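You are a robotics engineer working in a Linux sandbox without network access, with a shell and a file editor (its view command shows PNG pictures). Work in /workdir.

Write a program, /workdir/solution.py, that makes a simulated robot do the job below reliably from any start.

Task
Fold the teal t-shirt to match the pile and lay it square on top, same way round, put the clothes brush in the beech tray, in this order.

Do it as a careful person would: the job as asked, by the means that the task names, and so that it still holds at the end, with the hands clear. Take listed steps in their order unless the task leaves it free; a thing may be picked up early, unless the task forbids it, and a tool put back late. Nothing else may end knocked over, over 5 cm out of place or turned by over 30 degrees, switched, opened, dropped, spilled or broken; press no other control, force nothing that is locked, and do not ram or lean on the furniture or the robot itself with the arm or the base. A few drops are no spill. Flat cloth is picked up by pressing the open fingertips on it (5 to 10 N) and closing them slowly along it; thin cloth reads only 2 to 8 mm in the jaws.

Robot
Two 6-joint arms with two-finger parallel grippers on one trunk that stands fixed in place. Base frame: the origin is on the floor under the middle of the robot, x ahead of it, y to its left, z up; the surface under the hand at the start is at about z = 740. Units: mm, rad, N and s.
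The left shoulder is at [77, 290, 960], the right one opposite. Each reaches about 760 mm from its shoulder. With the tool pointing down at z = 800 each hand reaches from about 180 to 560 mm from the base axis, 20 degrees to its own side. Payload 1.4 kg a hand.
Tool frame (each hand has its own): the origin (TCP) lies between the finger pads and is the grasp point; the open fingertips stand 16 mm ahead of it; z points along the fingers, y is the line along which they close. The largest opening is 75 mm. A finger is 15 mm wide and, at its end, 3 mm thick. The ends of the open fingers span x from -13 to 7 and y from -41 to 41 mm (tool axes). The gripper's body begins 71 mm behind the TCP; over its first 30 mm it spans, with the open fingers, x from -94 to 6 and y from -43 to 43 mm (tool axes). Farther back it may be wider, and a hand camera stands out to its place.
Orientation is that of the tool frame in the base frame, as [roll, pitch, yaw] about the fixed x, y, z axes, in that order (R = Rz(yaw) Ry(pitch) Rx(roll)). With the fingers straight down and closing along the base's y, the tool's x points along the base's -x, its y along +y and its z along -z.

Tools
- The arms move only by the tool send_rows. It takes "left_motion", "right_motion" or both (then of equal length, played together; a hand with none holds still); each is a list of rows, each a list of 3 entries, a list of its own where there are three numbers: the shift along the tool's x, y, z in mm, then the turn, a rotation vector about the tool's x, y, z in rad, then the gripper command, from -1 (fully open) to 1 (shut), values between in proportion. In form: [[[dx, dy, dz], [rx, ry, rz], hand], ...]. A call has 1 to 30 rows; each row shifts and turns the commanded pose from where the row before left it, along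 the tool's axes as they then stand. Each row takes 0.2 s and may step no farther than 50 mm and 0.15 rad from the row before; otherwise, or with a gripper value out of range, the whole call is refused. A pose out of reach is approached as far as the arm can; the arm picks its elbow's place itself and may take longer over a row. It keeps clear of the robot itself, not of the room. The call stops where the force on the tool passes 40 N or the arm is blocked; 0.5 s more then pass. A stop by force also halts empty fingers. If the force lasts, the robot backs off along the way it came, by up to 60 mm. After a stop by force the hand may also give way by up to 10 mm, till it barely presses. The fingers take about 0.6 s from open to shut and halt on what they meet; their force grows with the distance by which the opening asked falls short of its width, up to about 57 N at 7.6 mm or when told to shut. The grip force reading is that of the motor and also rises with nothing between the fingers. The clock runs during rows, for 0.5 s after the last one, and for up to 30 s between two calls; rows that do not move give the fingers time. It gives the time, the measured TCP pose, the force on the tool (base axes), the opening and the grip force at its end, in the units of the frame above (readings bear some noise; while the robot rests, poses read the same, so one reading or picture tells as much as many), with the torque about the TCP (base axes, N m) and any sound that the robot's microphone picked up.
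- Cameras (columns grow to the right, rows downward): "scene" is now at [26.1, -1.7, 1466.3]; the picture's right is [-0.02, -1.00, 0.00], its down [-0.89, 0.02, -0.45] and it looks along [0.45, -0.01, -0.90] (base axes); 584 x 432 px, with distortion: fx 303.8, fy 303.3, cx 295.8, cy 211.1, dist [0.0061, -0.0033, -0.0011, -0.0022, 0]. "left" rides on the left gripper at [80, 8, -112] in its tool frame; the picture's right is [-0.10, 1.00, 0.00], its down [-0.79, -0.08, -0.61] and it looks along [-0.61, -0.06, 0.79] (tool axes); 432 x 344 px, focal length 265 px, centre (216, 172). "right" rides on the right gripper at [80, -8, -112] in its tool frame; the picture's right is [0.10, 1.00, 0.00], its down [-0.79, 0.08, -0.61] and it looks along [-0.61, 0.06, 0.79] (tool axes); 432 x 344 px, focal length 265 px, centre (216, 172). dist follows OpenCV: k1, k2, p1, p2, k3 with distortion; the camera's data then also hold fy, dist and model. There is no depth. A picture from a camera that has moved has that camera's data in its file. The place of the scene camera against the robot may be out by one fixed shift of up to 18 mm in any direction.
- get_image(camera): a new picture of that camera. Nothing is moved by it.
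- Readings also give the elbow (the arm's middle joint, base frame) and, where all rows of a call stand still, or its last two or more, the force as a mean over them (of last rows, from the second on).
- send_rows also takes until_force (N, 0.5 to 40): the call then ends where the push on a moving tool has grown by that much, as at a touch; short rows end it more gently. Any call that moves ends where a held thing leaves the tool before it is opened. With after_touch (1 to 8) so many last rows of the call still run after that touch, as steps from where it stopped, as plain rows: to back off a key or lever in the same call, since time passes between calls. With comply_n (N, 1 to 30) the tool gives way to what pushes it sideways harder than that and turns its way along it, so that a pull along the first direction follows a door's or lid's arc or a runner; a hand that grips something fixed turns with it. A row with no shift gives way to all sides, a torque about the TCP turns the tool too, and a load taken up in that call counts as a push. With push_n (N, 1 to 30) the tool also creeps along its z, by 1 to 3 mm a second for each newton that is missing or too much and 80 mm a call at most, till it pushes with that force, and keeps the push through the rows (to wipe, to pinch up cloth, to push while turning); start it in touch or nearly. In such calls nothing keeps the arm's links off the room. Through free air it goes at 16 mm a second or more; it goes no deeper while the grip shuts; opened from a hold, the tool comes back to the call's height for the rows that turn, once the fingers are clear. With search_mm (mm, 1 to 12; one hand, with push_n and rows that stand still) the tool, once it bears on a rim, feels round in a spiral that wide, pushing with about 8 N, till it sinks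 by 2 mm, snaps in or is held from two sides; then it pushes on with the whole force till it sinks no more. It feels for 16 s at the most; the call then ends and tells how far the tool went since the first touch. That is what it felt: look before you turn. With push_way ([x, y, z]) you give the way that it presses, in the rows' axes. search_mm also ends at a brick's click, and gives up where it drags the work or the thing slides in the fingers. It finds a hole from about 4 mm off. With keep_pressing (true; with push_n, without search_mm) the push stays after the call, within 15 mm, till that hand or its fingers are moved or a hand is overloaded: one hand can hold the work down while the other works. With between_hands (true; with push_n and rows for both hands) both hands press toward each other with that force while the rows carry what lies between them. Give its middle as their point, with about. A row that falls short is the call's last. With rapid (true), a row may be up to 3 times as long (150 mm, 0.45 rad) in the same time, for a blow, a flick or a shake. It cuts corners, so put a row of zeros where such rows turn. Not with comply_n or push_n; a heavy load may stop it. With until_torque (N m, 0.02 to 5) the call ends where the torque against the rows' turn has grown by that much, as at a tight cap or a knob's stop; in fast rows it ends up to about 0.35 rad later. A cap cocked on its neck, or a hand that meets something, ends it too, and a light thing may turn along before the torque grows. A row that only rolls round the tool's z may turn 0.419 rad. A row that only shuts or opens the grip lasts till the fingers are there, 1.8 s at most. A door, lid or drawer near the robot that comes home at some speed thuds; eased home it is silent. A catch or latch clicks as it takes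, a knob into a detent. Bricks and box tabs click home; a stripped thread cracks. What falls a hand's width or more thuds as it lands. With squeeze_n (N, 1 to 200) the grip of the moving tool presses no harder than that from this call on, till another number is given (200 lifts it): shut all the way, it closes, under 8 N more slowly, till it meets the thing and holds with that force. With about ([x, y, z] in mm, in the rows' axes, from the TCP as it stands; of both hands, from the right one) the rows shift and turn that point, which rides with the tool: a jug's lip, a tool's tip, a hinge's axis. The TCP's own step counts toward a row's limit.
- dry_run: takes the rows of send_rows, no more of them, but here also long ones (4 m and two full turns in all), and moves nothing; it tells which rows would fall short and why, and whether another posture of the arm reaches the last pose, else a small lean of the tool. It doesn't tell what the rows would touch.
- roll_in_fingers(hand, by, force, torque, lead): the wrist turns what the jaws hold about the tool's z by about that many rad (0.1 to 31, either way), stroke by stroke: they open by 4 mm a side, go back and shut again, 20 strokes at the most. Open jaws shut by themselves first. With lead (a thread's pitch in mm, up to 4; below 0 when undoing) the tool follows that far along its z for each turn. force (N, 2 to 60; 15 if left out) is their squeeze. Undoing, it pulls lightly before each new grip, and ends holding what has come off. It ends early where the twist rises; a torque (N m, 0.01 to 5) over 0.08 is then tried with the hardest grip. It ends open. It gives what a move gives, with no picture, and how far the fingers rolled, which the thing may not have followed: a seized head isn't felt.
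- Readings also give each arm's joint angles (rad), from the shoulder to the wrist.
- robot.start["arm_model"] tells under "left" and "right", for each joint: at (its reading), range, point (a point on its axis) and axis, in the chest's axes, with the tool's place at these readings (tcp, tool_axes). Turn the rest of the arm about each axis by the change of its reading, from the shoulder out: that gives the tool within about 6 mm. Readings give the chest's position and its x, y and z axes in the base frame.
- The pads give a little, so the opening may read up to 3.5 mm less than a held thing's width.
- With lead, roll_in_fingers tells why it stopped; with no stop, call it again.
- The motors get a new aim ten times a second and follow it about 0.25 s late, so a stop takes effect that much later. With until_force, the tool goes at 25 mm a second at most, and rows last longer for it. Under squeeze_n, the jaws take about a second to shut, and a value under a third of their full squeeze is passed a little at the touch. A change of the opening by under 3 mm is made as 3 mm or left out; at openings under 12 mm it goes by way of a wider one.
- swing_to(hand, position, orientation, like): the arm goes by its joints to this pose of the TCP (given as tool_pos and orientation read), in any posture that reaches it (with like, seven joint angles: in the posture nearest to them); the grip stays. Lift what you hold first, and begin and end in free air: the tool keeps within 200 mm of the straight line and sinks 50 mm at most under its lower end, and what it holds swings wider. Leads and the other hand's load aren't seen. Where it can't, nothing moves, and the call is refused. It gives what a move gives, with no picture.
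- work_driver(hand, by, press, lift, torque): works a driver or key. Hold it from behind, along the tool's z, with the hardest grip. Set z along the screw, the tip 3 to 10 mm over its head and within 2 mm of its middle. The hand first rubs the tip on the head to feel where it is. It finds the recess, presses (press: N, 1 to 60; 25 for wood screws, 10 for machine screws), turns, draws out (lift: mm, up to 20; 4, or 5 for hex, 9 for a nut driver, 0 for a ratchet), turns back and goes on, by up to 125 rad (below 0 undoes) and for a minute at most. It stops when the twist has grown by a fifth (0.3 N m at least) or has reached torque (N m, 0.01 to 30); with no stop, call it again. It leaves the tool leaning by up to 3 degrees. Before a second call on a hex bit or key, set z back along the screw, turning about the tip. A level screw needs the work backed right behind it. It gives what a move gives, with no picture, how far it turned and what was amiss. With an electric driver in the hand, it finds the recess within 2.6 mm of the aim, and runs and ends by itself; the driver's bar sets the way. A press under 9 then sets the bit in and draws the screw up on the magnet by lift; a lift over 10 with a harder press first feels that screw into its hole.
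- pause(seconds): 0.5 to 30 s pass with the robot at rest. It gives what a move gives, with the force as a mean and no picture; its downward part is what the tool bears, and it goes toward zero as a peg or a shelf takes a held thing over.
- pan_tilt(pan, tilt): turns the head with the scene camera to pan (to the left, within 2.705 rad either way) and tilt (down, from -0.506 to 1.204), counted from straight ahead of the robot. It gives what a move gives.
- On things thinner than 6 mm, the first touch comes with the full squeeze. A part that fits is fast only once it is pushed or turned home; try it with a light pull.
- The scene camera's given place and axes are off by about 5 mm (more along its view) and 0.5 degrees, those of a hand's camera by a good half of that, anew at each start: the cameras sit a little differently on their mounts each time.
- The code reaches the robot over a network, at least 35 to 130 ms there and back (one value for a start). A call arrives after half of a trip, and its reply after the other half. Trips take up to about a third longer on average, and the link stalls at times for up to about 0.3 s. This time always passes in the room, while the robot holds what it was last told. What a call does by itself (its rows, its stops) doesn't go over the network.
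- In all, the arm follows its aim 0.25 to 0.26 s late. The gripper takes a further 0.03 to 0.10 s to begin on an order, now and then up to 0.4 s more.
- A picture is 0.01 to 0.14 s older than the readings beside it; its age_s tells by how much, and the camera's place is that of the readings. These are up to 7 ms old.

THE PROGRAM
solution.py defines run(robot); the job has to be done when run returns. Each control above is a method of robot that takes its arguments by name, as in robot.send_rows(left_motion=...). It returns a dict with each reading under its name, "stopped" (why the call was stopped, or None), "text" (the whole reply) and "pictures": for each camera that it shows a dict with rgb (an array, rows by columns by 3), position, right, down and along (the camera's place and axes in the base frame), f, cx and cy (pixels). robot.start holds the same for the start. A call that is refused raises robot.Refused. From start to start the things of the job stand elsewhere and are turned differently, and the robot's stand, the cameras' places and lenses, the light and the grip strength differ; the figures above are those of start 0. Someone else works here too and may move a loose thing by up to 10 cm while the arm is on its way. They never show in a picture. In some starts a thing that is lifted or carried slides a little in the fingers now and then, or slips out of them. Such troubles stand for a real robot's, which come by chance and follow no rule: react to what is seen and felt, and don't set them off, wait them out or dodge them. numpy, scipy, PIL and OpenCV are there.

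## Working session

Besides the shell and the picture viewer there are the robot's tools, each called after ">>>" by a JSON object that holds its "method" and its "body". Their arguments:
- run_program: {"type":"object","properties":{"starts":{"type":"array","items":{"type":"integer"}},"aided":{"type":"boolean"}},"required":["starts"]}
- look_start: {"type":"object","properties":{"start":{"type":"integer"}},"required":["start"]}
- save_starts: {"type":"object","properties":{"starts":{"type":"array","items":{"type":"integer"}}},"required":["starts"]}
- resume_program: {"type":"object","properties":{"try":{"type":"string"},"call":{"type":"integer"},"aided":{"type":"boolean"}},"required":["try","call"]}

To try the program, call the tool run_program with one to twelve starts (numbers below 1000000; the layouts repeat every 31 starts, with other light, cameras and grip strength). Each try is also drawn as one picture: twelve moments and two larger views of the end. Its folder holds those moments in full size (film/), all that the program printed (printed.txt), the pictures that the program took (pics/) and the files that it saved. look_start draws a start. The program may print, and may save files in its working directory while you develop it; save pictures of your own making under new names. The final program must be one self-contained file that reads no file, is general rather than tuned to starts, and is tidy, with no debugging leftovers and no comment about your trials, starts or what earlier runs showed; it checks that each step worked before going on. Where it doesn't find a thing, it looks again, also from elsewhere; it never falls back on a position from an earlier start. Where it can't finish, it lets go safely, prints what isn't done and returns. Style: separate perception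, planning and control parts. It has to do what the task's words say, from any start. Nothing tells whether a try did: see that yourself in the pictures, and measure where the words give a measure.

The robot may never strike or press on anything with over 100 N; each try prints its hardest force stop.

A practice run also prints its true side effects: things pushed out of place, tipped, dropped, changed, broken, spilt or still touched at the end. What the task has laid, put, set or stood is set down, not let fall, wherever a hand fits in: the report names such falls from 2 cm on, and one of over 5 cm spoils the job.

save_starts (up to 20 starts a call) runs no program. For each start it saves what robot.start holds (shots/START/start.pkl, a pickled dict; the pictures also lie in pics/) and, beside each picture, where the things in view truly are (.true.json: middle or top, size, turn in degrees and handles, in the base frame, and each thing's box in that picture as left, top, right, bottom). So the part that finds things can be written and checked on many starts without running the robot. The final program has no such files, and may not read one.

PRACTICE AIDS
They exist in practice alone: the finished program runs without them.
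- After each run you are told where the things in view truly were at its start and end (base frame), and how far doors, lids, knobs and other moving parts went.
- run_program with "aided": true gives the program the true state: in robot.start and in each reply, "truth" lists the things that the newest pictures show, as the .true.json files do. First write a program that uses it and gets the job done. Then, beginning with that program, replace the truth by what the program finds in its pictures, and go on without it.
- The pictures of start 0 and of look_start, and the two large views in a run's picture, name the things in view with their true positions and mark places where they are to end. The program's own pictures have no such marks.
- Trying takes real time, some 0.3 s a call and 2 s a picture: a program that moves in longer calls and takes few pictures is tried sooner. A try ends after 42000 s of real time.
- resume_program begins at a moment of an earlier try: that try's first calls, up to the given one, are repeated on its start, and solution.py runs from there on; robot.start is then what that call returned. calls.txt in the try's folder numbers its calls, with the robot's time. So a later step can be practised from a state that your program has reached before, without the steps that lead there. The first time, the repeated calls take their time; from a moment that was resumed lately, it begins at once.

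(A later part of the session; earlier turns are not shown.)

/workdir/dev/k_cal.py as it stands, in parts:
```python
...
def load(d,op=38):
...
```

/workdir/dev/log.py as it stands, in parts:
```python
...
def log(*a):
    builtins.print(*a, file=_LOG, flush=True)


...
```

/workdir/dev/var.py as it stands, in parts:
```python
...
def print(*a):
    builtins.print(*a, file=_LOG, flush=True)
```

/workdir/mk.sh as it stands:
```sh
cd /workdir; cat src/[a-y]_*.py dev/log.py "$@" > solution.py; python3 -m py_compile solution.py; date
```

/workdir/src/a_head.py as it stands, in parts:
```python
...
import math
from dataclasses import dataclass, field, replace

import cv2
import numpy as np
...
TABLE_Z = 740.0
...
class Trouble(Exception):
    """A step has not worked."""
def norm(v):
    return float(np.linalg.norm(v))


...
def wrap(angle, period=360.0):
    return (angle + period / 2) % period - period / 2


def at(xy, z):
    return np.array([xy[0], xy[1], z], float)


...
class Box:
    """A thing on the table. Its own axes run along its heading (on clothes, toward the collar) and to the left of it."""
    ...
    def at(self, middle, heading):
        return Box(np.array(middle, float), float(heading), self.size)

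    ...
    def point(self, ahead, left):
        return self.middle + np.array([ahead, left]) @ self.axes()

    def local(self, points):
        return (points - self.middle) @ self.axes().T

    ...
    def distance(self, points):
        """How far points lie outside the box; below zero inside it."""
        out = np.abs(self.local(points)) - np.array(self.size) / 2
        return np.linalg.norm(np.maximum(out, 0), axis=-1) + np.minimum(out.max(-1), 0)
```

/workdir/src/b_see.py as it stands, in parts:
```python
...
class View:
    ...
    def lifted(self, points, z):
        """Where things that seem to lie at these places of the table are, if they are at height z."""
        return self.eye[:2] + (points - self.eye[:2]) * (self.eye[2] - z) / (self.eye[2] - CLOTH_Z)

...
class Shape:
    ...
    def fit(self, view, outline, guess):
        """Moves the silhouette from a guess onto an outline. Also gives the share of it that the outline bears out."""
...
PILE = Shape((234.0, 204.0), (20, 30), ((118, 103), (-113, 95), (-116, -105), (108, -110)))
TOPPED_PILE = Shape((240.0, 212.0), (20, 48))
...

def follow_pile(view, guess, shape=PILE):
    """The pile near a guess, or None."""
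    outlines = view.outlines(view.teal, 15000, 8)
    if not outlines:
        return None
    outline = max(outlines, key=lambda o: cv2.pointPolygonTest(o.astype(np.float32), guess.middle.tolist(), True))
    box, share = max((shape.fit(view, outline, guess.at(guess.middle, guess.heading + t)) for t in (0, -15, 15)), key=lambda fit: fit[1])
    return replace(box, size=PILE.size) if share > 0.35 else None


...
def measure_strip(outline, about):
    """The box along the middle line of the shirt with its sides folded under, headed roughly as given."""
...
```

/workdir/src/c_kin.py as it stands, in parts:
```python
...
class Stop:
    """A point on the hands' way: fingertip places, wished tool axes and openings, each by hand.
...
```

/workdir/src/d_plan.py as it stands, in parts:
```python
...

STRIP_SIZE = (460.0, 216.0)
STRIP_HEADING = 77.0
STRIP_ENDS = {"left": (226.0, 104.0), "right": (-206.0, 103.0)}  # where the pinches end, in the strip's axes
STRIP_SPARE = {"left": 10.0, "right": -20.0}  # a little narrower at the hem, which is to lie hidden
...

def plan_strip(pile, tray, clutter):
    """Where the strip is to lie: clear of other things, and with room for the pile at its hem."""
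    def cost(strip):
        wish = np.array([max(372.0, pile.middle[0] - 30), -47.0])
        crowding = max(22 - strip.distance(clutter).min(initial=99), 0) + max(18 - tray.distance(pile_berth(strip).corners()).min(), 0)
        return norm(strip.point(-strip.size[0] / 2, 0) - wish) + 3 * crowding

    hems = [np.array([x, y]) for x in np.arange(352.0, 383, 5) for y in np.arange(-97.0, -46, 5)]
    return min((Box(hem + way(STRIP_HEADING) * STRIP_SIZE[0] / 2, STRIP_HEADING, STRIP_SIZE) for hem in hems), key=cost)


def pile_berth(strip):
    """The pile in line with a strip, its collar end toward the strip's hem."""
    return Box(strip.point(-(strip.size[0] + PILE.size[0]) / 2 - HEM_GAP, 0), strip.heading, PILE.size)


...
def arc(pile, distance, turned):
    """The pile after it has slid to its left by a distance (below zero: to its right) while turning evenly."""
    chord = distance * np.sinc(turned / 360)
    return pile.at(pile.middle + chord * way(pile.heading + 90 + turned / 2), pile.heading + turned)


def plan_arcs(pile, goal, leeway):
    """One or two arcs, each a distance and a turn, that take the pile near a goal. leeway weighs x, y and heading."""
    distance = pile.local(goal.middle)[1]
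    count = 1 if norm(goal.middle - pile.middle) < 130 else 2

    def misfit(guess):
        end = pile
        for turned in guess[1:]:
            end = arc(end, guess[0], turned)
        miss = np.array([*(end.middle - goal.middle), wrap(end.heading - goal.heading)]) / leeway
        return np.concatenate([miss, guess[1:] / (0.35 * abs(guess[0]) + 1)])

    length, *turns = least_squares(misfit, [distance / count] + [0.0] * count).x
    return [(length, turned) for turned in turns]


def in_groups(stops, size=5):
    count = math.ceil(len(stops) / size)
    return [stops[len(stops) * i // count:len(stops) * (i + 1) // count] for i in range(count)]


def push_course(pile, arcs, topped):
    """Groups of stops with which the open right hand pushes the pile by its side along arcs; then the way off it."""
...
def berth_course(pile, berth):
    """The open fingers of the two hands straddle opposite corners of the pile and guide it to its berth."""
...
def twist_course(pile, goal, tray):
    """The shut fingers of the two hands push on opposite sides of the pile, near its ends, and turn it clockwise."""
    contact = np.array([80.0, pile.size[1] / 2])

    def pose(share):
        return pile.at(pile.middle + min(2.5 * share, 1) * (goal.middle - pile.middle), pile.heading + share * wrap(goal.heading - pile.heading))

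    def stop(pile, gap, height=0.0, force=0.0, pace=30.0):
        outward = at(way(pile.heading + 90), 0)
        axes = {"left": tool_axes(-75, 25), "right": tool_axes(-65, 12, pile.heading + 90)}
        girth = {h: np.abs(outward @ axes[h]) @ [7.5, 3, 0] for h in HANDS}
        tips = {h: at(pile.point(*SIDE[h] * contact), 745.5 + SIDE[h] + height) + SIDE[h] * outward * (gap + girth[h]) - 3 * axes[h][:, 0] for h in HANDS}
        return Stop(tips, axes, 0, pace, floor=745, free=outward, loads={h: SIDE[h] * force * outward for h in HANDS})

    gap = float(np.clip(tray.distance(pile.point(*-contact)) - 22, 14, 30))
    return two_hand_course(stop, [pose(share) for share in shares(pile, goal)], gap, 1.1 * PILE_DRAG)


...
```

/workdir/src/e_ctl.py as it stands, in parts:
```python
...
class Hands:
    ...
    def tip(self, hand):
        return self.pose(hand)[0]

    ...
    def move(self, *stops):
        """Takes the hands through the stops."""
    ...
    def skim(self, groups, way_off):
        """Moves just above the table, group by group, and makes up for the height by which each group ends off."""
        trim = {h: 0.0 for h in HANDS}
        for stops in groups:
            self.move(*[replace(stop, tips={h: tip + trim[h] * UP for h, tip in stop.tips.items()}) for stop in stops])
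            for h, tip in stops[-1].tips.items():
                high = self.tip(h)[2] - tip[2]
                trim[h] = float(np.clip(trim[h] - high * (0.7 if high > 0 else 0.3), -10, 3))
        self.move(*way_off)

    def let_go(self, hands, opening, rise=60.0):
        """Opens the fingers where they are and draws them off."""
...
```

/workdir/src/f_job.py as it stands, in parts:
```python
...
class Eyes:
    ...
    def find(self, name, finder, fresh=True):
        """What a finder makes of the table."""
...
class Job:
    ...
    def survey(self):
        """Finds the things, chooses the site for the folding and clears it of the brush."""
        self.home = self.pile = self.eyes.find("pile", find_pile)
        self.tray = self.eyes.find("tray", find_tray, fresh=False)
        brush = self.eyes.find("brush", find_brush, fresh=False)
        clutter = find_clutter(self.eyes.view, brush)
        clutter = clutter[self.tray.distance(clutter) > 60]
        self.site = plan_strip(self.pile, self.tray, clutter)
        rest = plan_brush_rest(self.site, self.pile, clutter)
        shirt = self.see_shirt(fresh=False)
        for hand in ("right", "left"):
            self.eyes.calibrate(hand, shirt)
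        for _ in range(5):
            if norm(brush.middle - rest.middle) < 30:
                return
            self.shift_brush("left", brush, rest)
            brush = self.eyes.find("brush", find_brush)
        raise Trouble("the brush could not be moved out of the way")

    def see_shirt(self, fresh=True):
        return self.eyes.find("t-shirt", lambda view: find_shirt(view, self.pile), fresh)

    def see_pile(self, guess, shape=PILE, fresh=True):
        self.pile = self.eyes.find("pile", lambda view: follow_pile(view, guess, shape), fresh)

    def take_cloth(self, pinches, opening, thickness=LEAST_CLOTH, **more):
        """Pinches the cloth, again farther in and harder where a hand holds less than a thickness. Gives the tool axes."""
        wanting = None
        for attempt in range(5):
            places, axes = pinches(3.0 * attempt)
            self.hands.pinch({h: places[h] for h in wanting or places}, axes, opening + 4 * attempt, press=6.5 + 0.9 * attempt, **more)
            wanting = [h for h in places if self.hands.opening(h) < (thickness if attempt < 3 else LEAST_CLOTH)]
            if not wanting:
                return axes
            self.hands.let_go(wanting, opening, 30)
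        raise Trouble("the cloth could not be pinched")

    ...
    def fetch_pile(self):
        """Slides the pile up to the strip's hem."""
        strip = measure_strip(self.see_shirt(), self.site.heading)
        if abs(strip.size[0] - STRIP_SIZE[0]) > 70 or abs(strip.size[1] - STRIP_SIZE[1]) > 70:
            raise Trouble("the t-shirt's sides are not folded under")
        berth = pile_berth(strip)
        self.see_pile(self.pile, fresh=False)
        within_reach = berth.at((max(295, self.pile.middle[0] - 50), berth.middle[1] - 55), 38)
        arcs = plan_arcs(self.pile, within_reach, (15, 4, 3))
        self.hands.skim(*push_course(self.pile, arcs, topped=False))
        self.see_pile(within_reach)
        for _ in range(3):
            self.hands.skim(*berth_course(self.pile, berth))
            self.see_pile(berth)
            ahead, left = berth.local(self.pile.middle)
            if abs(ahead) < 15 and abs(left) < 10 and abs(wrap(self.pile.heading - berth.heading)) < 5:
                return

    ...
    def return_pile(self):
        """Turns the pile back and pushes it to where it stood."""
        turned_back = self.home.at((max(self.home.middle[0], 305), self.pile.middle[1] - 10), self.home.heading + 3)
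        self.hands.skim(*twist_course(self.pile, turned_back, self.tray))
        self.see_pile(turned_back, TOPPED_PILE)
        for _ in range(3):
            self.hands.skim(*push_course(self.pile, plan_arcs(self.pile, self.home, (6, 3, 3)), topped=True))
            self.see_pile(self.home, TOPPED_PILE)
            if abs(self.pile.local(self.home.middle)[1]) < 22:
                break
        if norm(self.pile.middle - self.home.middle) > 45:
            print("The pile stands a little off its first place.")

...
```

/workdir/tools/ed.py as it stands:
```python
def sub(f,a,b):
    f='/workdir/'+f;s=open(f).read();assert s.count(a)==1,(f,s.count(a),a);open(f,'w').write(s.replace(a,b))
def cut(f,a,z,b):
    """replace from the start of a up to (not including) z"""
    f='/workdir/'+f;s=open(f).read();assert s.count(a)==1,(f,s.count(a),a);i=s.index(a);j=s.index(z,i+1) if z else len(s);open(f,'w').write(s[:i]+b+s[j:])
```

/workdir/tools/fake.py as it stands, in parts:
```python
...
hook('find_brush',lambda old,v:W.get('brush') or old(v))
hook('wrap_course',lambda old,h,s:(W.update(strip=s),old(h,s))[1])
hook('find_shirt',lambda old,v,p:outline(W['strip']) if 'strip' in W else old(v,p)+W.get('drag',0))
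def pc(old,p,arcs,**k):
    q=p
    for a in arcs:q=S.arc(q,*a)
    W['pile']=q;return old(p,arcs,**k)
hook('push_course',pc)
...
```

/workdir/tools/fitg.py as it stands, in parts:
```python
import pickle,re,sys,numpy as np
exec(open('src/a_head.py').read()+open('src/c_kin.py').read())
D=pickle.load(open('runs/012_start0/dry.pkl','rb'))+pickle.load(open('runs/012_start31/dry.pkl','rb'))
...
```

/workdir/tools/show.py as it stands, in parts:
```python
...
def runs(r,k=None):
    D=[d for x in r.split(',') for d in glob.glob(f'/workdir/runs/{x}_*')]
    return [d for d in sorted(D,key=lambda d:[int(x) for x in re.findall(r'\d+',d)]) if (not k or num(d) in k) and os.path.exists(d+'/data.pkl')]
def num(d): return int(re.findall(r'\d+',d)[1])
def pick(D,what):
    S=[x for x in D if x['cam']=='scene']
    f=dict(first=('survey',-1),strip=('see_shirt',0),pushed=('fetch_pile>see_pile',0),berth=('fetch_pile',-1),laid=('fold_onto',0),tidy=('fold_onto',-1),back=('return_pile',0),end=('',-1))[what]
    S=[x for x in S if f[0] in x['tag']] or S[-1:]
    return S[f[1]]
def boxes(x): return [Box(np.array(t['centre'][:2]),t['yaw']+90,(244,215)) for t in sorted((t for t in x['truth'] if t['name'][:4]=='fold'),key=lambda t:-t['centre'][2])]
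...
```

View /workdir/runs/036_start4/film.png

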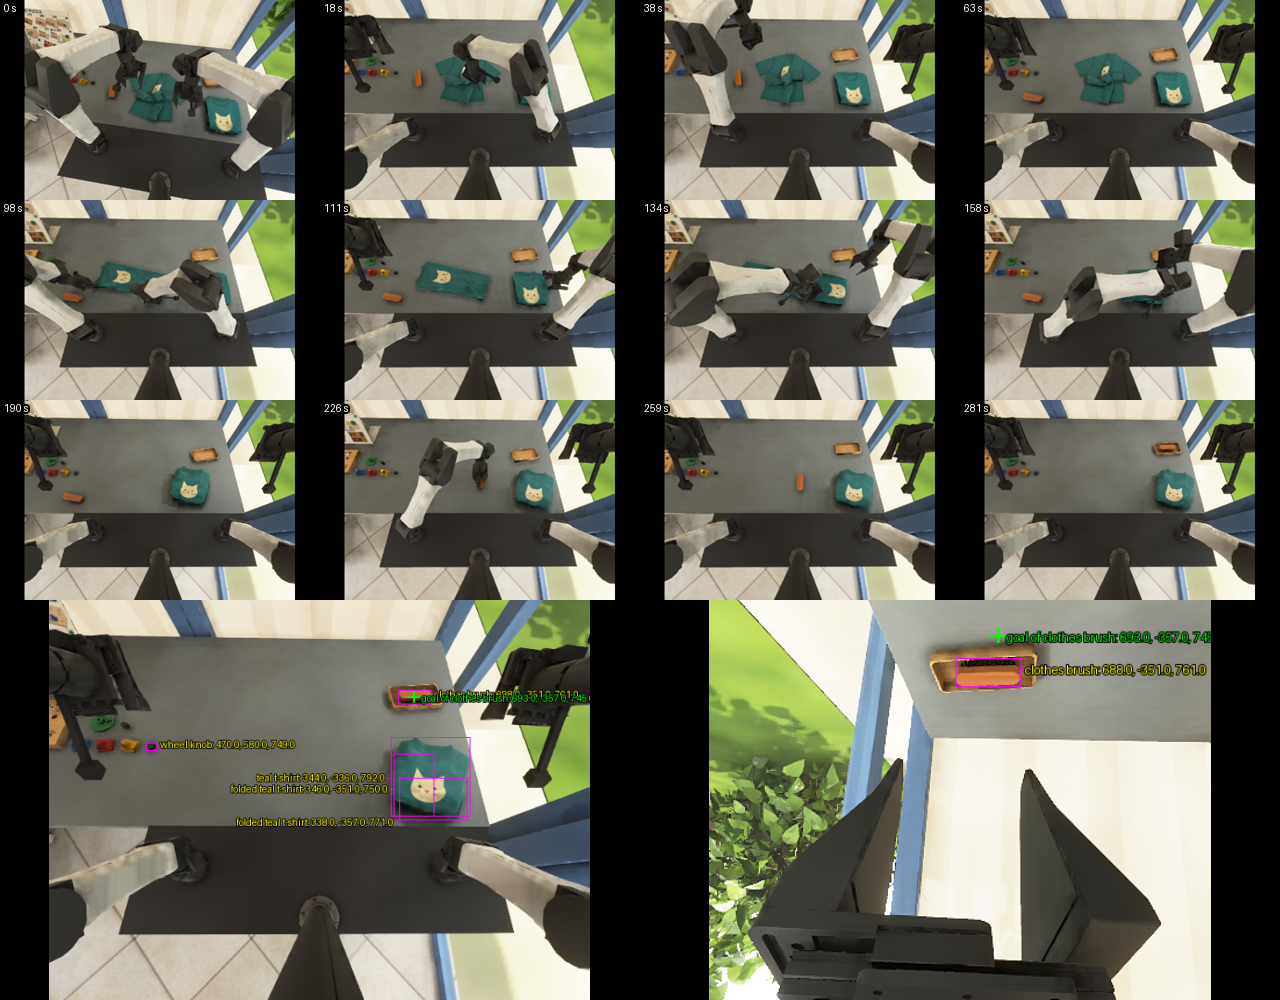

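```bash
cd /workdir && python3 - <<'E'
import sys;sys.path.insert(0,'tools')
from ed import *
f='src/d_plan.py'
cut(f,'def plan_arcs','def in_groups','''def plan_arcs(pile, distance, miss):
    """One or two arcs, each a distance and a turn, after which a function of the pile's place gives the least miss."""
    def misfit(guess):
        end = pile
        for turned in guess[1:]:
            end = arc(end, guess[0], turned)
        bends = np.abs(guess[1:]) / (abs(guess[0]) + 1)
        return np.concatenate([miss(end), bends / 0.35, np.maximum(bends - 0.42, 0) / 0.02])

    fits = [least_squares(misfit, [distance / count] + [0.0] * count) for count in (1, 2)]
    length, *turns = min(fits, key=lambda fit: fit.cost + 0.3 * len(fit.x)).x
    return [(length, turned) for turned in turns]


def can_straddle(pile, home):
    """Whether the right hand fits behind the pile's rear right corner, clear of the robot and of the wall."""
    return pile.corners()[2, 0] > 243 and pile.middle[1] > max(home.middle[1] + 25, -290)


def plan_fetch(pile, berth, tray):
    """The arcs that take the pile to where both hands reach it."""
    def miss(end):
        corners = end.corners()
        return [max(272 - corners[2, 0], 0) / 6, max(280 - end.middle[0], 0) / 15, max(25 - tray.distance(corners).min(), 0) / 4,
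                (end.middle[1] - berth.middle[1] + 50) / 4, (end.heading - 38) / 8]

    return plan_arcs(pile, max(berth.middle[1] - 50 - pile.middle[1], 30), miss)


def plan_return(pile, home):
    return plan_arcs(pile, pile.local(home.middle)[1], lambda end: [*(end.middle - home.middle) / (6, 3), wrap(end.heading - home.heading) / 3])


''')
sub(f,'STRIP_SIZE = (460.0, 216.0)','STRIP_SIZE = (460.0, 216.0)\nSTRIP_Z = TABLE_Z + 15  # height of its rounded edges')
f='src/b_see.py'
sub(f,'''def follow_pile(view, guess, shape=PILE):
    """The pile near a guess, or None."""
    outlines = view.outlines(view.teal, 15000, 8)''','''def follow_pile(view, guess, shape=PILE, strip=None):
    """The pile near a guess, apart from the strip if one lies there, or None."""
    outlines = view.outlines(view.teal & (strip is None or strip.distance(view.grid) > 6), 15000, 8)''')
f='src/e_ctl.py'
sub(f,'''and makes up for the height by which each group ends off."""''','''and makes up for the height by which each group ends off.

        Where a hand is kept from its way, both go straight up instead.
        """''')
sub(f,'''                trim[h] = float(np.clip(trim[h] - high * (0.7 if high > 0 else 0.3), -10, 3))
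''','''                trim[h] = float(np.clip(trim[h] - high * (0.7 if high > 0 else 0.3), -10, 3))
                if high > 12 or norm(self.tip(h) - tip) > 28:
                    return self.move(Stop({h: at(self.tip(h), 860) for h in stops[-1].tips}, pace=20))
''')
f='src/f_job.py'
cut(f,'    def see_pile','    def take_cloth','''    def see_strip(self, fresh=True):
        """The outline of the shirt with its sides folded under, and the box along it."""
        outline = self.see_shirt(fresh)
        outline = self.eyes.view.lifted(outline, STRIP_Z)
        return outline, measure_strip(outline, self.site.heading)

    def see_pile(self, guess, shape=PILE, strip=None, fresh=True):
        self.pile = self.eyes.find("pile", lambda view: follow_pile(view, guess, shape, strip), fresh)

    def push_pile(self, arcs, shape=PILE, strip=None):
        self.hands.skim(*push_course(self.pile, arcs, topped=shape is TOPPED_PILE))
        self.see_pile(reduce(lambda pile, step: arc(pile, *step), arcs, self.pile), shape, strip)

''')
sub(f,'''        strip = measure_strip(self.see_shirt(), self.site.heading)
''','''        _, strip = self.see_strip()
''')
cut(f,'        self.see_pile(self.pile, fresh=False)','            ahead, left = berth','''        self.see_pile(self.pile, fresh=False)
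        self.home = self.pile
        for _ in range(5):
            if not can_straddle(self.pile, self.home):
                self.push_pile(plan_fetch(self.pile, berth, self.tray), strip=strip)
                continue
            self.hands.skim(*berth_course(self.pile, berth))
            self.see_pile(berth, strip=strip)
''')
sub(f,'''< 5:
                return
''','''< 5:
                return
        raise Trouble("the pile could not be brought up to the t-shirt")
''')
sub(f,'''        shirt = self.see_shirt(fresh=False)
        strip = measure_strip(shirt, self.site.heading)
''','''        shirt, strip = self.see_strip(fresh=False)
''')
sub(f,'''            self.hands.skim(*push_course(self.pile, plan_arcs(self.pile, self.home, (6, 3, 3)), topped=True))
            self.see_pile(self.home, TOPPED_PILE)
''','''            self.push_pile(plan_return(self.pile, self.home), TOPPED_PILE)
''')
sub('src/a_head.py','field, replace\n','field, replace\nfrom functools import reduce\n')
sub('tools/fake.py','W.update(strip=s)','W.update(strip=S.Box(s.point(10,0),s.heading,(482,205)))')
sub('tools/fake.py','if b>10','if b>4')
sub('tools/fake.py',"W['pile']=q;","W['pile']=q;k['topped'] or print('   arcs end',p.middle.round(),round(p.heading),np.round(arcs).tolist(),q.middle.round(),round(q.heading),q.corners()[2].round());")
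E
sh mk.sh; export OMP_NUM_THREADS=1; (python3 tools/fake.py 0 1 2 3 4 5 6 7 8 9 > /tmp/f1 2>&1 & python3 tools/fake.py 10 11 12 13 14 15 16 17 18 19 >/tmp/f2 2>&1; wait); cat /tmp/f1 /tmp/f2 | grep -E "!!|Error|arcs end|File|Stopped" | cut -c1-150
```

```text
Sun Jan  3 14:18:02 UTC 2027
   arcs end [ 303. -393.] 0 [[89.0, 6.0], [89.0, 40.0]] [ 260. -226.] 47 [ 254. -381.]
   !! PLATE fold_onto_pile>take_cloth>pinch left 10 [320. 208. 727.]
   !! strain fold_onto_pile>carry_cloth 0.05 {} {'left': [227.0, -254.0, 800.0], 'right': [400.0, -294.0, 800.0]}
   !! PLATE fold_onto_pile>carry_cloth left 6 [ 232. -235.  823.]
   !! strain fold_onto_pile>carry_cloth 0.04 {} {'left': [227.0, -254.0, 802.0], 'right': [400.0, -294.0, 802.0]}
   !! strain fold_onto_pile>carry_cloth 0.03 {} {'left': [211.0, -232.0, 873.0], 'right': [424.0, -281.0, 873.0]}
   !! GAP fold_onto_pile>carry_cloth 15 [ 210. -233.  880.] [ 424. -279.  877.]
   !! strain return_pile 0.0 {'left': 10, 'right': 0} {'left': [220.0, -70.0, 750.0], 'right': [454.0, -289.0, 746.0]}
   !! PLATE return_pile left 11 [220. -71. 826.]
   arcs end [ 305. -346.] 3 [[66.0, 18.0], [66.0, 29.0]] [ 252. -228.] 51 [ 258. -383.]
   !! PLATE fold_onto_pile>take_cloth>pinch left 10 [320. 208. 727.]
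   !! strain fold_onto_pile>carry_cloth 0.05 {} {'left': [227.0, -254.0, 800.0], 'right': [401.0, -294.0, 800.0]}
   !! PLATE fold_onto_pile>carry_cloth left 5 [ 235. -223.  840.]
   !! strain fold_onto_pile>carry_cloth 0.04 {} {'left': [227.0, -254.0, 802.0], 'right': [401.0, -294.0, 802.0]}
   !! strain fold_onto_pile>carry_cloth 0.04 {} {'left': [211.0, -232.0, 873.0], 'right': [424.0, -281.0, 873.0]}
   !! GAP fold_onto_pile>carry_cloth 14 [ 209. -233.  880.] [ 425. -279.  877.]
   !! strain return_pile 0.0 {'left': 10, 'right': 0} {'left': [220.0, -71.0, 750.0], 'right': [455.0, -289.0, 746.0]}
   !! PLATE return_pile left 11 [220. -72. 826.]
   arcs end [ 307. -372.] 2 [[79.0, 11.0], [79.0, 35.0]] [ 256. -227.] 49 [ 256. -382.]
   !! PLATE fold_onto_pile>take_cloth>pinch left 10 [320. 208. 727.]
   !! strain fold_onto_pile>carry_cloth 0.05 {} {'left': [227.0, -254.0, 800.0], 'right': [400.0, -294.0, 800.0]}
   !! PLATE fold_onto_pile>carry_cloth left 5 [ 231. -239.  818.]
   !! strain fold_onto_pile>carry_cloth 0.04 {} {'left': [227.0, -254.0, 802.0], 'right': [400.0, -294.0, 802.0]}
   !! strain fold_onto_pile>carry_cloth 0.04 {} {'left': [211.0, -231.0, 873.0], 'right': [424.0, -281.0, 873.0]}
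   !! strain return_pile 0.0 {'left': 10, 'right': 0} {'left': [220.0, -70.0, 750.0], 'right': [455.0, -289.0, 746.0]}
   !! PLATE return_pile left 11 [220. -71. 826.]
   arcs end [ 401. -354.] 0 [[137.0, 37.0]] [ 358. -226.] 37 [ 327. -378.]
   !! PLATE fold_onto_pile>take_cloth>pinch left 10 [320. 209. 727.]
   !! strain fold_onto_pile>carry_cloth 0.05 {} {'left': [227.0, -254.0, 800.0], 'right': [401.0, -294.0, 800.0]}
   !! PLATE fold_onto_pile>carry_cloth left 5 [ 231. -242.  814.]
   !! strain fold_onto_pile>carry_cloth 0.04 {} {'left': [227.0, -254.0, 802.0], 'right': [401.0, -294.0, 802.0]}
   !! strain fold_onto_pile>carry_cloth 0.03 {} {'left': [211.0, -231.0, 873.0], 'right': [424.0, -280.0, 873.0]}
   !! strain return_pile 0.0 {'left': 9, 'right': 0} {'left': [221.0, -70.0, 750.0], 'right': [455.0, -288.0, 746.0]}
   !! PLATE return_pile left 10 [220. -71. 826.]
   arcs end [ 349. -336.] 0 [[118.0, 37.0]] [ 312. -227.] 37 [ 280. -378.]
   !! PLATE fold_onto_pile>take_cloth>pinch left 10 [320. 209. 727.]
   !! strain fold_onto_pile>carry_cloth 0.05 {} {'left': [227.0, -254.0, 800.0], 'right': [401.0, -294.0, 800.0]}
   !! PLATE fold_onto_pile>carry_cloth left 5 [ 231. -239.  818.]
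   !! strain fold_onto_pile>carry_cloth 0.04 {} {'left': [227.0, -254.0, 802.0], 'right': [401.0, -294.0, 802.0]}
   !! strain fold_onto_pile>carry_cloth 0.04 {} {'left': [211.0, -231.0, 873.0], 'right': [424.0, -280.0, 873.0]}
   !! strain return_pile 0.0 {'left': 9, 'right': 0} {'left': [221.0, -70.0, 750.0], 'right': [455.0, -289.0, 746.0]}
   !! PLATE return_pile left 11 [220. -71. 826.]
   arcs end [ 352. -307.] 0 [[86.0, 36.0]] [ 326. -226.] 36 [ 290. -378.]
   !! PLATE fold_onto_pile>take_cloth>pinch left 10 [320. 208. 727.]
   !! strain fold_onto_pile>carry_cloth 0.05 {} {'left': [227.0, -254.0, 800.0], 'right': [401.0, -294.0, 800.0]}
   !! PLATE fold_onto_pile>carry_cloth left 5 [ 231. -239.  818.]
   !! strain fold_onto_pile>carry_cloth 0.04 {} {'left': [227.0, -254.0, 802.0], 'right': [401.0, -294.0, 802.0]}
   !! strain fold_onto_pile>carry_cloth 0.03 {} {'left': [211.0, -231.0, 873.0], 'right': [424.0, -281.0, 873.0]}
   !! GAP fold_onto_pile>carry_cloth 14 [ 209. -232.  880.] [ 425. -279.  877.]
   !! strain return_pile 0.0 {'left': 9, 'right': 0} {'left': [221.0, -70.0, 750.0], 'right': [455.0, -289.0, 746.0]}
   !! PLATE return_pile left 10 [220. -71. 826.]
   arcs end [ 306. -350.] -2 [[68.0, 22.0], [68.0, 30.0]] [ 258. -228.] 50 [ 259. -383.]
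   !! PLATE fold_onto_pile>take_cloth>pinch left 10 [320. 208. 727.]
   !! strain fold_onto_pile>carry_cloth 0.05 {} {'left': [227.0, -254.0, 800.0], 'right': [401.0, -294.0, 800.0]}
   !! PLATE fold_onto_pile>carry_cloth left 5 [ 228. -253.  794.]
   !! strain fold_onto_pile>carry_cloth 0.04 {} {'left': [227.0, -254.0, 802.0], 'right': [401.0, -294.0, 802.0]}
   !! strain fold_onto_pile>carry_cloth 0.04 {} {'left': [211.0, -232.0, 873.0], 'right': [424.0, -281.0, 873.0]}
   !! strain return_pile 0.0 {'left': 10, 'right': 0} {'left': [220.0, -71.0, 750.0], 'right': [455.0, -289.0, 746.0]}
   !! PLATE return_pile left 11 [220. -72. 826.]
   arcs end [ 302. -302.] 0 [[89.0, 42.0]] [ 271. -221.] 42 [ 251. -375.]
   !! PLATE fold_onto_pile>take_cloth>pinch left 10 [320. 209. 727.]
   !! strain fold_onto_pile>carry_cloth 0.05 {} {'left': [227.0, -254.0, 800.0], 'right': [401.0, -294.0, 800.0]}
   !! PLATE fold_onto_pile>carry_cloth left 5 [ 231. -243.  814.]
   !! strain fold_onto_pile>carry_cloth 0.04 {} {'left': [227.0, -254.0, 802.0], 'right': [401.0, -294.0, 802.0]}
   !! strain fold_onto_pile>carry_cloth 0.04 {} {'left': [211.0, -231.0, 873.0], 'right': [424.0, -280.0, 873.0]}
   !! strain return_pile 0.0 {'left': 10, 'right': 0} {'left': [221.0, -70.0, 750.0], 'right': [455.0, -288.0, 746.0]}
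   !! PLATE return_pile left 10 [220. -71. 826.]
   arcs end [ 348. -292.] 0 [[69.0, 30.0]] [ 331. -226.] 30 [ 280. -372.]
   !! PLATE fold_onto_pile>take_cloth>pinch left 10 [320. 208. 727.]
   !! strain fold_onto_pile>carry_cloth 0.05 {} {'left': [227.0, -254.0, 800.0], 'right': [401.0, -294.0, 800.0]}
   !! PLATE fold_onto_pile>carry_cloth left 5 [ 231. -239.  818.]
   !! strain fold_onto_pile>carry_cloth 0.04 {} {'left': [227.0, -254.0, 802.0], 'right': [401.0, -294.0, 802.0]}
   !! strain fold_onto_pile>carry_cloth 0.03 {} {'left': [211.0, -231.0, 873.0], 'right': [424.0, -281.0, 873.0]}
   !! strain return_pile 0.0 {'left': 9, 'right': 0} {'left': [221.0, -70.0, 750.0], 'right': [455.0, -289.0, 746.0]}
   !! PLATE return_pile left 10 [220. -71. 826.]
   arcs end [ 306. -389.] 4 [[87.0, 3.0], [87.0, 40.0]] [ 258. -226.] 47 [ 253. -381.]
   !! PLATE fold_onto_pile>take_cloth>pinch left 10 [320. 209. 727.]
   !! strain fold_onto_pile>carry_cloth 0.05 {} {'left': [227.0, -254.0, 800.0], 'right': [401.0, -294.0, 800.0]}
   !! PLATE fold_onto_pile>carry_cloth left 5 [ 231. -239.  818.]
   !! strain fold_onto_pile>carry_cloth 0.04 {} {'left': [227.0, -254.0, 802.0], 'right': [401.0, -294.0, 802.0]}
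   !! strain fold_onto_pile>carry_cloth 0.03 {} {'left': [211.0, -231.0, 873.0], 'right': [424.0, -281.0, 873.0]}
   !! GAP fold_onto_pile>carry_cloth 14 [ 209. -232.  880.] [ 425. -279.  877.]
   !! strain return_pile 0.0 {'left': 9, 'right': 0} {'left': [221.0, -70.0, 750.0], 'right': [455.0, -289.0, 746.0]}
   !! PLATE return_pile left 10 [220. -71. 826.]
   !! GAP fold_sides>take_cloth>pinch 14 [542. 225. 711.] [255. 202. 795.]
   arcs end [ 304. -293.] 1 [[80.0, 37.0]] [ 278. -219.] 38 [ 250. -371.]
   !! PLATE fold_onto_pile>take_cloth>pinch left 10 [320. 209. 727.]
   !! strain fold_onto_pile>carry_cloth 0.05 {} {'left': [227.0, -254.0, 800.0], 'right': [401.0, -294.0, 800.0]}
   !! PLATE fold_onto_pile>carry_cloth left 5 [ 231. -243.  814.]
   !! strain fold_onto_pile>carry_cloth 0.04 {} {'left': [227.0, -254.0, 802.0], 'right': [401.0, -294.0, 802.0]}
   !! strain fold_onto_pile>carry_cloth 0.03 {} {'left': [211.0, -231.0, 873.0], 'right': [424.0, -280.0, 873.0]}
   !! strain return_pile 0.0 {'left': 9, 'right': 0} {'left': [221.0, -70.0, 750.0], 'right': [454.0, -288.0, 746.0]}
   !! PLATE return_pile left 10 [221. -71. 826.]
   arcs end [ 401. -299.] -1 [[76.0, 33.0]] [ 381. -226.] 32 [ 335. -374.]
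   !! PLATE fold_onto_pile>take_cloth>pinch left 10 [320. 209. 727.]
   !! strain fold_onto_pile>carry_cloth 0.05 {} {'left': [227.0, -254.0, 800.0], 'right': [401.0, -294.0, 800.0]}
   !! PLATE fold_onto_pile>carry_cloth left 5 [ 231. -239.  818.]
   !! strain fold_onto_pile>carry_cloth 0.04 {} {'left': [227.0, -254.0, 802.0], 'right': [401.0, -294.0, 802.0]}
   !! strain fold_onto_pile>carry_cloth 0.04 {} {'left': [211.0, -231.0, 873.0], 'right': [424.0, -281.0, 873.0]}
   !! GAP fold_onto_pile>carry_cloth 14 [ 209. -232.  880.] [ 425. -279.  877.]
   !! strain return_pile 0.0 {'left': 10, 'right': 0} {'left': [220.0, -70.0, 750.0], 'right': [455.0, -289.0, 746.0]}
   !! PLATE return_pile left 11 [220. -71. 826.]
   arcs end [ 351. -411.] 1 [[97.0, 10.0], [97.0, 27.0]] [ 302. -227.] 38 [ 272. -379.]
   !! PLATE fold_onto_pile>take_cloth>pinch left 10 [320. 208. 727.]
   !! strain fold_onto_pile>carry_cloth 0.05 {} {'left': [227.0, -254.0, 800.0], 'right': [401.0, -294.0, 800.0]}
   !! PLATE fold_onto_pile>carry_cloth left 5 [ 231. -239.  818.]
   !! strain fold_onto_pile>carry_cloth 0.04 {} {'left': [227.0, -254.0, 802.0], 'right': [401.0, -294.0, 802.0]}
   !! strain fold_onto_pile>carry_cloth 0.04 {} {'left': [211.0, -231.0, 873.0], 'right': [424.0, -281.0, 873.0]}
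   !! strain return_pile 0.0 {'left': 9, 'right': 0} {'left': [221.0, -70.0, 750.0], 'right': [455.0, -289.0, 746.0]}
   !! PLATE return_pile left 11 [220. -71. 826.]
   arcs end [ 353. -341.] 3 [[124.0, 34.0]] [ 311. -226.] 37 [ 279. -378.]
   !! PLATE fold_onto_pile>take_cloth>pinch left 10 [320. 209. 727.]
   !! strain fold_onto_pile>carry_cloth 0.05 {} {'left': [227.0, -254.0, 800.0], 'right': [401.0, -294.0, 800.0]}
   !! PLATE fold_onto_pile>carry_cloth left 5 [ 231. -243.  814.]
   !! strain fold_onto_pile>carry_cloth 0.04 {} {'left': [227.0, -254.0, 802.0], 'right': [401.0, -294.0, 802.0]}
   !! strain fold_onto_pile>carry_cloth 0.03 {} {'left': [211.0, -231.0, 873.0], 'right': [424.0, -280.0, 873.0]}
   !! GAP fold_onto_pile>carry_cloth 14 [ 210. -232.  880.] [ 425. -279.  877.]
   !! strain return_pile 0.0 {'left': 9, 'right': 0} {'left': [221.0, -70.0, 750.0], 'right': [455.0, -288.0, 746.0]}
   !! PLATE return_pile left 10 [220. -71. 826.]
   arcs end [ 351. -309.] 1 [[89.0, 35.0]] [ 323. -226.] 36 [ 289. -377.]
   !! PLATE fold_onto_pile>take_cloth>pinch left 10 [321. 209. 727.]
   !! strain fold_onto_pile>carry_cloth 0.05 {} {'left': [227.0, -254.0, 800.0], 'right': [401.0, -294.0, 800.0]}
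   !! PLATE fold_onto_pile>carry_cloth left 5 [ 232. -234.  823.]
   !! strain fold_onto_pile>carry_cloth 0.04 {} {'left': [227.0, -254.0, 802.0], 'right': [401.0, -294.0, 802.0]}
   !! strain fold_onto_pile>carry_cloth 0.03 {} {'left': [212.0, -231.0, 873.0], 'right': [424.0, -280.0, 873.0]}
   !! GAP fold_onto_pile>carry_cloth 15 [ 210. -232.  880.] [ 425. -279.  877.]
   !! strain return_pile 0.0 {'left': 9, 'right': 0} {'left': [221.0, -70.0, 750.0], 'right': [455.0, -288.0, 746.0]}
   !! PLATE return_pile left 10 [220. -71. 826.]
   arcs end [ 299. -415.] 0 [[99.0, -3.0], [99.0, 46.0]] [ 268. -225.] 43 [ 252. -379.]
   !! PLATE fold_onto_pile>take_cloth>pinch left 10 [320. 208. 727.]
   !! strain fold_onto_pile>carry_cloth 0.05 {} {'left': [227.0, -254.0, 800.0], 'right': [401.0, -295.0, 800.0]}
   !! PLATE fold_onto_pile>carry_cloth left 5 [ 231. -240.  817.]
   !! strain fold_onto_pile>carry_cloth 0.04 {} {'left': [227.0, -254.0, 802.0], 'right': [401.0, -295.0, 802.0]}
   !! strain fold_onto_pile>carry_cloth 0.03 {} {'left': [211.0, -232.0, 873.0], 'right': [424.0, -281.0, 873.0]}
   !! GAP fold_onto_pile>carry_cloth 14 [ 209. -233.  880.] [ 425. -280.  877.]
   !! strain return_pile 0.0 {'left': 9, 'right': 0} {'left': [221.0, -71.0, 750.0], 'right': [455.0, -289.0, 746.0]}
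   !! PLATE return_pile left 10 [220. -72. 826.]
   arcs end [ 350. -472.] 3 [[125.0, -0.0], [125.0, 35.0]] [ 302. -232.] 38 [ 272. -384.]
   !! PLATE fold_onto_pile>take_cloth>pinch left 9 [316. 204. 727.]
   !! strain fold_onto_pile>carry_cloth 0.06 {} {'left': [222.0, -259.0, 800.0], 'right': [396.0, -299.0, 800.0]}
   !! PLATE fold_onto_pile>carry_cloth left 5 [ 226. -248.  814.]
   !! strain fold_onto_pile>carry_cloth 0.05 {} {'left': [222.0, -259.0, 802.0], 'right': [396.0, -299.0, 802.0]}
   !! strain fold_onto_pile>carry_cloth 0.05 {} {'left': [206.0, -236.0, 873.0], 'right': [419.0, -285.0, 873.0]}
   !! GAP fold_onto_pile>carry_cloth 13 [ 204. -237.  876.] [ 420. -284.  877.]
   !! strain return_pile 0.0 {'left': 14, 'right': 0} {'left': [216.0, -75.0, 750.0], 'right': [450.0, -294.0, 746.0]}
   !! PLATE return_pile left 13 [215. -76. 826.]
   arcs end [ 349. -298.] 0 [[76.0, 32.0]] [ 328. -226.] 32 [ 284. -375.]
   !! PLATE fold_onto_pile>take_cloth>pinch left 10 [320. 209. 727.]
   !! strain fold_onto_pile>carry_cloth 0.05 {} {'left': [227.0, -254.0, 800.0], 'right': [400.0, -294.0, 800.0]}
   !! PLATE fold_onto_pile>carry_cloth left 5 [ 230. -243.  814.]
   !! strain fold_onto_pile>carry_cloth 0.04 {} {'left': [227.0, -254.0, 802.0], 'right': [400.0, -294.0, 802.0]}
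   !! strain fold_onto_pile>carry_cloth 0.03 {} {'left': [211.0, -231.0, 873.0], 'right': [424.0, -281.0, 873.0]}
   !! GAP fold_onto_pile>carry_cloth 14 [ 209. -232.  880.] [ 424. -279.  877.]
   !! strain return_pile 0.0 {'left': 10, 'right': 0} {'left': [220.0, -70.0, 750.0], 'right': [455.0, -289.0, 746.0]}
   !! PLATE return_pile left 11 [220. -71. 826.]
   arcs end [ 302. -393.] 0 [[89.0, 6.0], [89.0, 41.0]] [ 258. -226.] 47 [ 253. -381.]
   !! PLATE fold_onto_pile>take_cloth>pinch left 10 [320. 208. 727.]
   !! strain fold_onto_pile>carry_cloth 0.05 {} {'left': [227.0, -254.0, 800.0], 'right': [401.0, -294.0, 800.0]}
   !! PLATE fold_onto_pile>carry_cloth left 5 [ 231. -243.  814.]
   !! strain fold_onto_pile>carry_cloth 0.04 {} {'left': [227.0, -254.0, 802.0], 'right': [401.0, -294.0, 802.0]}
   !! strain fold_onto_pile>carry_cloth 0.03 {} {'left': [211.0, -231.0, 873.0], 'right': [424.0, -281.0, 873.0]}
   !! GAP fold_onto_pile>carry_cloth 14 [ 209. -232.  880.] [ 425. -279.  877.]
   !! strain return_pile 0.0 {'left': 9, 'right': 0} {'left': [221.0, -70.0, 750.0], 'right': [455.0, -289.0, 746.0]}
   !! PLATE return_pile left 10 [220. -71. 826.]
   arcs end [ 352. -470.] -1 [[122.0, 7.0], [122.0, 31.0]] [ 302. -237.] 38 [ 272. -389.]
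   !! PLATE fold_onto_pile>take_cloth>pinch left 9 [316. 199. 727.]
   !! strain fold_onto_pile>carry_cloth 0.07 {} {'left': [222.0, -264.0, 800.0], 'right': [396.0, -304.0, 800.0]}
   !! PLATE fold_onto_pile>carry_cloth left 6 [ 225. -252.  812.]
   !! strain fold_onto_pile>carry_cloth 0.06 {} {'left': [222.0, -264.0, 802.0], 'right': [396.0, -304.0, 802.0]}
   !! strain fold_onto_pile>carry_cloth 0.04 {} {'left': [206.0, -241.0, 873.0], 'right': [419.0, -290.0, 873.0]}
   !! GAP fold_onto_pile>carry_cloth 11 [ 205. -243.  882.] [ 419. -289.  876.]
   !! GAP fold_onto_pile>park 14 [ 221. -243.  883.] [ 419. -290.  876.]
   !! strain return_pile 0.0 {'left': 14, 'right': 0} {'left': [216.0, -80.0, 750.0], 'right': [450.0, -298.0, 746.0]}
   !! PLATE return_pile left 13 [215. -81. 826.]
```

```bash
cd /workdir && python3 - <<'E'
import sys;sys.path.insert(0,'tools')
from ed import *
f='src/d_plan.py'
sub(f,'"left": (226.0, 104.0), "right": (-206.0, 103.0)','"left": (226.0, 96.0), "right": (-206.0, 92.0)')
cut(f,'        wish = np.array([max(372.0','        return norm(strip.point','''        berth = pile_berth(strip)
        crowding = max(22 - strip.distance(clutter).min(initial=99), 0) + max(40 - tray.distance(berth.corners()).min(), 0)
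''')
sub(f,'- wish) + 3 * crowding','- (382, -47)) + 3 * crowding')
sub(f,'def plan_strip(pile, tray, clutter)','def plan_strip(tray, clutter)')
sub('src/f_job.py','plan_strip(self.pile, self.tray','plan_strip(self.tray')
sub(f,'- 22, 14, 30))','- 22, 16, 24))')
sub('tools/fake.py','if b>4','if b>6 and w.tip[2]>735')
E
sh mk.sh; export OMP_NUM_THREADS=1; (python3 tools/fake.py 0 7 > /tmp/f1 2>&1 & python3 tools/fake.py 10 19 >/tmp/f2 2>&1; wait); cat /tmp/f1 /tmp/f2 | grep -E "!!|Error|plan_strip|File|Stopped" | cut -c1-130
cat > tools/rep.py <<'E'
"""rep.py RUN : one line a start: pinches, strip, berth error, packet against the top box, pile against its start"""
import sys;sys.path.insert(0,'/workdir/tools')
from show import *
I=lambda v:' '.join(f'{x:.0f}' for x in np.ravel(v))
def shirt(x): return next((t for t in x['truth'] if t['name'].startswith('teal')),None)
def packet(x):
    B=boxes(x);t=shirt(x)
    if not B or not t: return '-'
    c=B[0].local(np.array(t['corners'])[:,:2]);c=[c[np.argmax(c@d)] for d in ((1,1),(1,-1),(-1,1),(-1,-1))]
    h=B[0].local(np.array(t['own_corners'])[:2,:2])
    return f"top L{c[0][1]:.0f} R{-c[1][1]:.0f} a{c[0][0]:.0f},{c[1][0]:.0f} fold L{c[2][1]:.0f} R{-c[3][1]:.0f} a{c[2][0]:.0f},{c[3][0]:.0f} neck {I(B[0].local(np.array(t['neck'][:2])))} hem {I(h[:,0])} z{t['top_z']-776:.0f}"
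def rel(B,ref): return '/'.join(I([*r.local(b.middle),wrap(b.heading-r.heading)]) for b,r in zip(B,ref))
if __name__=='__main__':
  for d in runs(sys.argv[1],[int(k) for k in sys.argv[2:]]):
    D=pickle.load(open(d+'/data.pkl','rb'));L=open(d+'/log.txt').read()
    s=f"{num(d)}: "+' '.join(h[0]+o for h,o in re.findall(r'PINCH (\w+) .* ([\d.]+)\n',L))
    x=pick(D,'berth');t=shirt(x);B=boxes(x)
    if t and B:
        c=B[0].local(np.array(t['corners'])[:,:2]);c=np.array([c[np.argmax(c@d)] for d in ((1,1),(1,-1),(-1,1),(-1,-1))]);s+=f" | strip {I(c[:,1]*[1,-1,1,-1])} gap {c[2:,0].mean()-117:.0f}"
    s+=' | '+packet(pick(D,'end'))+'\n      berth '+rel(B[1:],B)+' drag '+rel(boxes(pick(D,'laid'))[:1],B)+' back '+rel(boxes(pick(D,'back')),boxes(D[1]))+' end '+rel(boxes(pick(D,'end')),boxes(D[1]))
    T={t['name']:t for t in pick(D,'end')['truth']};b=T.get('clothes brush');tr=T.get('tee tray')
    if b and tr: s+=' brush '+I([*Box(np.array(tr['top'][:2]),tr['yaw'],0).local(np.array(b['centre'][:2])),b['centre'][2]-761,b['tilt']])
    print(s,'TEXT%d'%L.count('TEXT') if 'TEXT' in L else '')
E
python3 tools/rep.py 036
```

```text
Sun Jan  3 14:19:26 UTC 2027
   NOTE plan_strip Box(np.array([434., 177]), 77.0, (460, 216))
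   !! strain fold_onto_pile>carry_cloth 0.06 {} {'left': [236.0, -254.0, 800.0], 'right': [411.0, -294.0, 800.0]}
   !! PLATE fold_onto_pile>carry_cloth left 7 [ 237. -250.  796.]
   !! strain fold_onto_pile>carry_cloth 0.05 {} {'left': [236.0, -254.0, 802.0], 'right': [411.0, -294.0, 802.0]}
   NOTE plan_strip Box(np.array([434., 177]), 77.0, (460, 216))
   !! strain fold_onto_pile>carry_cloth 0.05 {} {'left': [236.0, -254.0, 800.0], 'right': [411.0, -294.0, 800.0]}
   !! PLATE fold_onto_pile>carry_cloth left 7 [ 238. -249.  796.]
   !! strain fold_onto_pile>carry_cloth 0.05 {} {'left': [236.0, -254.0, 802.0], 'right': [411.0, -294.0, 802.0]}
   NOTE plan_strip Box(np.array([409., 177]), 77.0, (460, 216))
   !! GAP fold_sides>take_cloth>pinch 14 [542. 225. 711.] [255. 202. 795.]
   !! strain fold_onto_pile>carry_cloth 0.05 {} {'left': [213.0, -254.0, 800.0], 'right': [385.0, -294.0, 800.0]}
   !! strain fold_onto_pile>carry_cloth 0.04 {} {'left': [213.0, -254.0, 802.0], 'right': [385.0, -294.0, 802.0]}
   !! strain fold_onto_pile>carry_cloth 0.06 {} {'left': [197.0, -231.0, 873.0], 'right': [409.0, -280.0, 873.0]}
   !! GAP fold_onto_pile>carry_cloth 14 [ 195. -232.  872.] [ 408. -279.  875.]
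   !! strain return_pile 0.0 {'left': 17, 'right': 0} {'left': [212.0, -72.0, 750.0], 'right': [434.0, -287.0, 746.0]}
   !! PLATE return_pile left 13 [211. -72. 826.]
   NOTE plan_strip Box(np.array([434., 162]), 77.0, (460, 216))
   !! strain fold_onto_pile>carry_cloth 0.07 {} {'left': [236.0, -269.0, 800.0], 'right': [411.0, -309.0, 800.0]}
   !! strain fold_onto_pile>carry_cloth 0.06 {} {'left': [236.0, -269.0, 802.0], 'right': [411.0, -309.0, 802.0]}
1: r3.2 l2.7 | strip 190 12 71 117 gap 17 | top L190 R12 a543,608 fold L71 R117 a116,153 neck 586 89 hem 130 138 z-11
      berth -28 -4 -14 drag 0 0 0 back -28 206 56/-51 171 45 end -28 206 56/-51 171 45 brush -959 -93 -5 0 TEXT3
4: r4.9 l2.9 l4.6 r4.1 | strip 124 88 110 75 gap 20 | top L119 R100 a107,100 fold L114 R62 a-110,-113 neck 112 24 hem 115 115 z40
      berth 5 -5 -3 drag 0 0 0 back 2 135 -15/7 141 -2 end -21 -16 -18/-10 -13 -6 brush -6 -4 0 0 
```

```bash
cd /workdir && sed -i 's/max(40 - tray.distance(berth/max(30 - tray.distance(berth/' src/d_plan.py && sh mk.sh
```

```text
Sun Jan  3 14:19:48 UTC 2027
```

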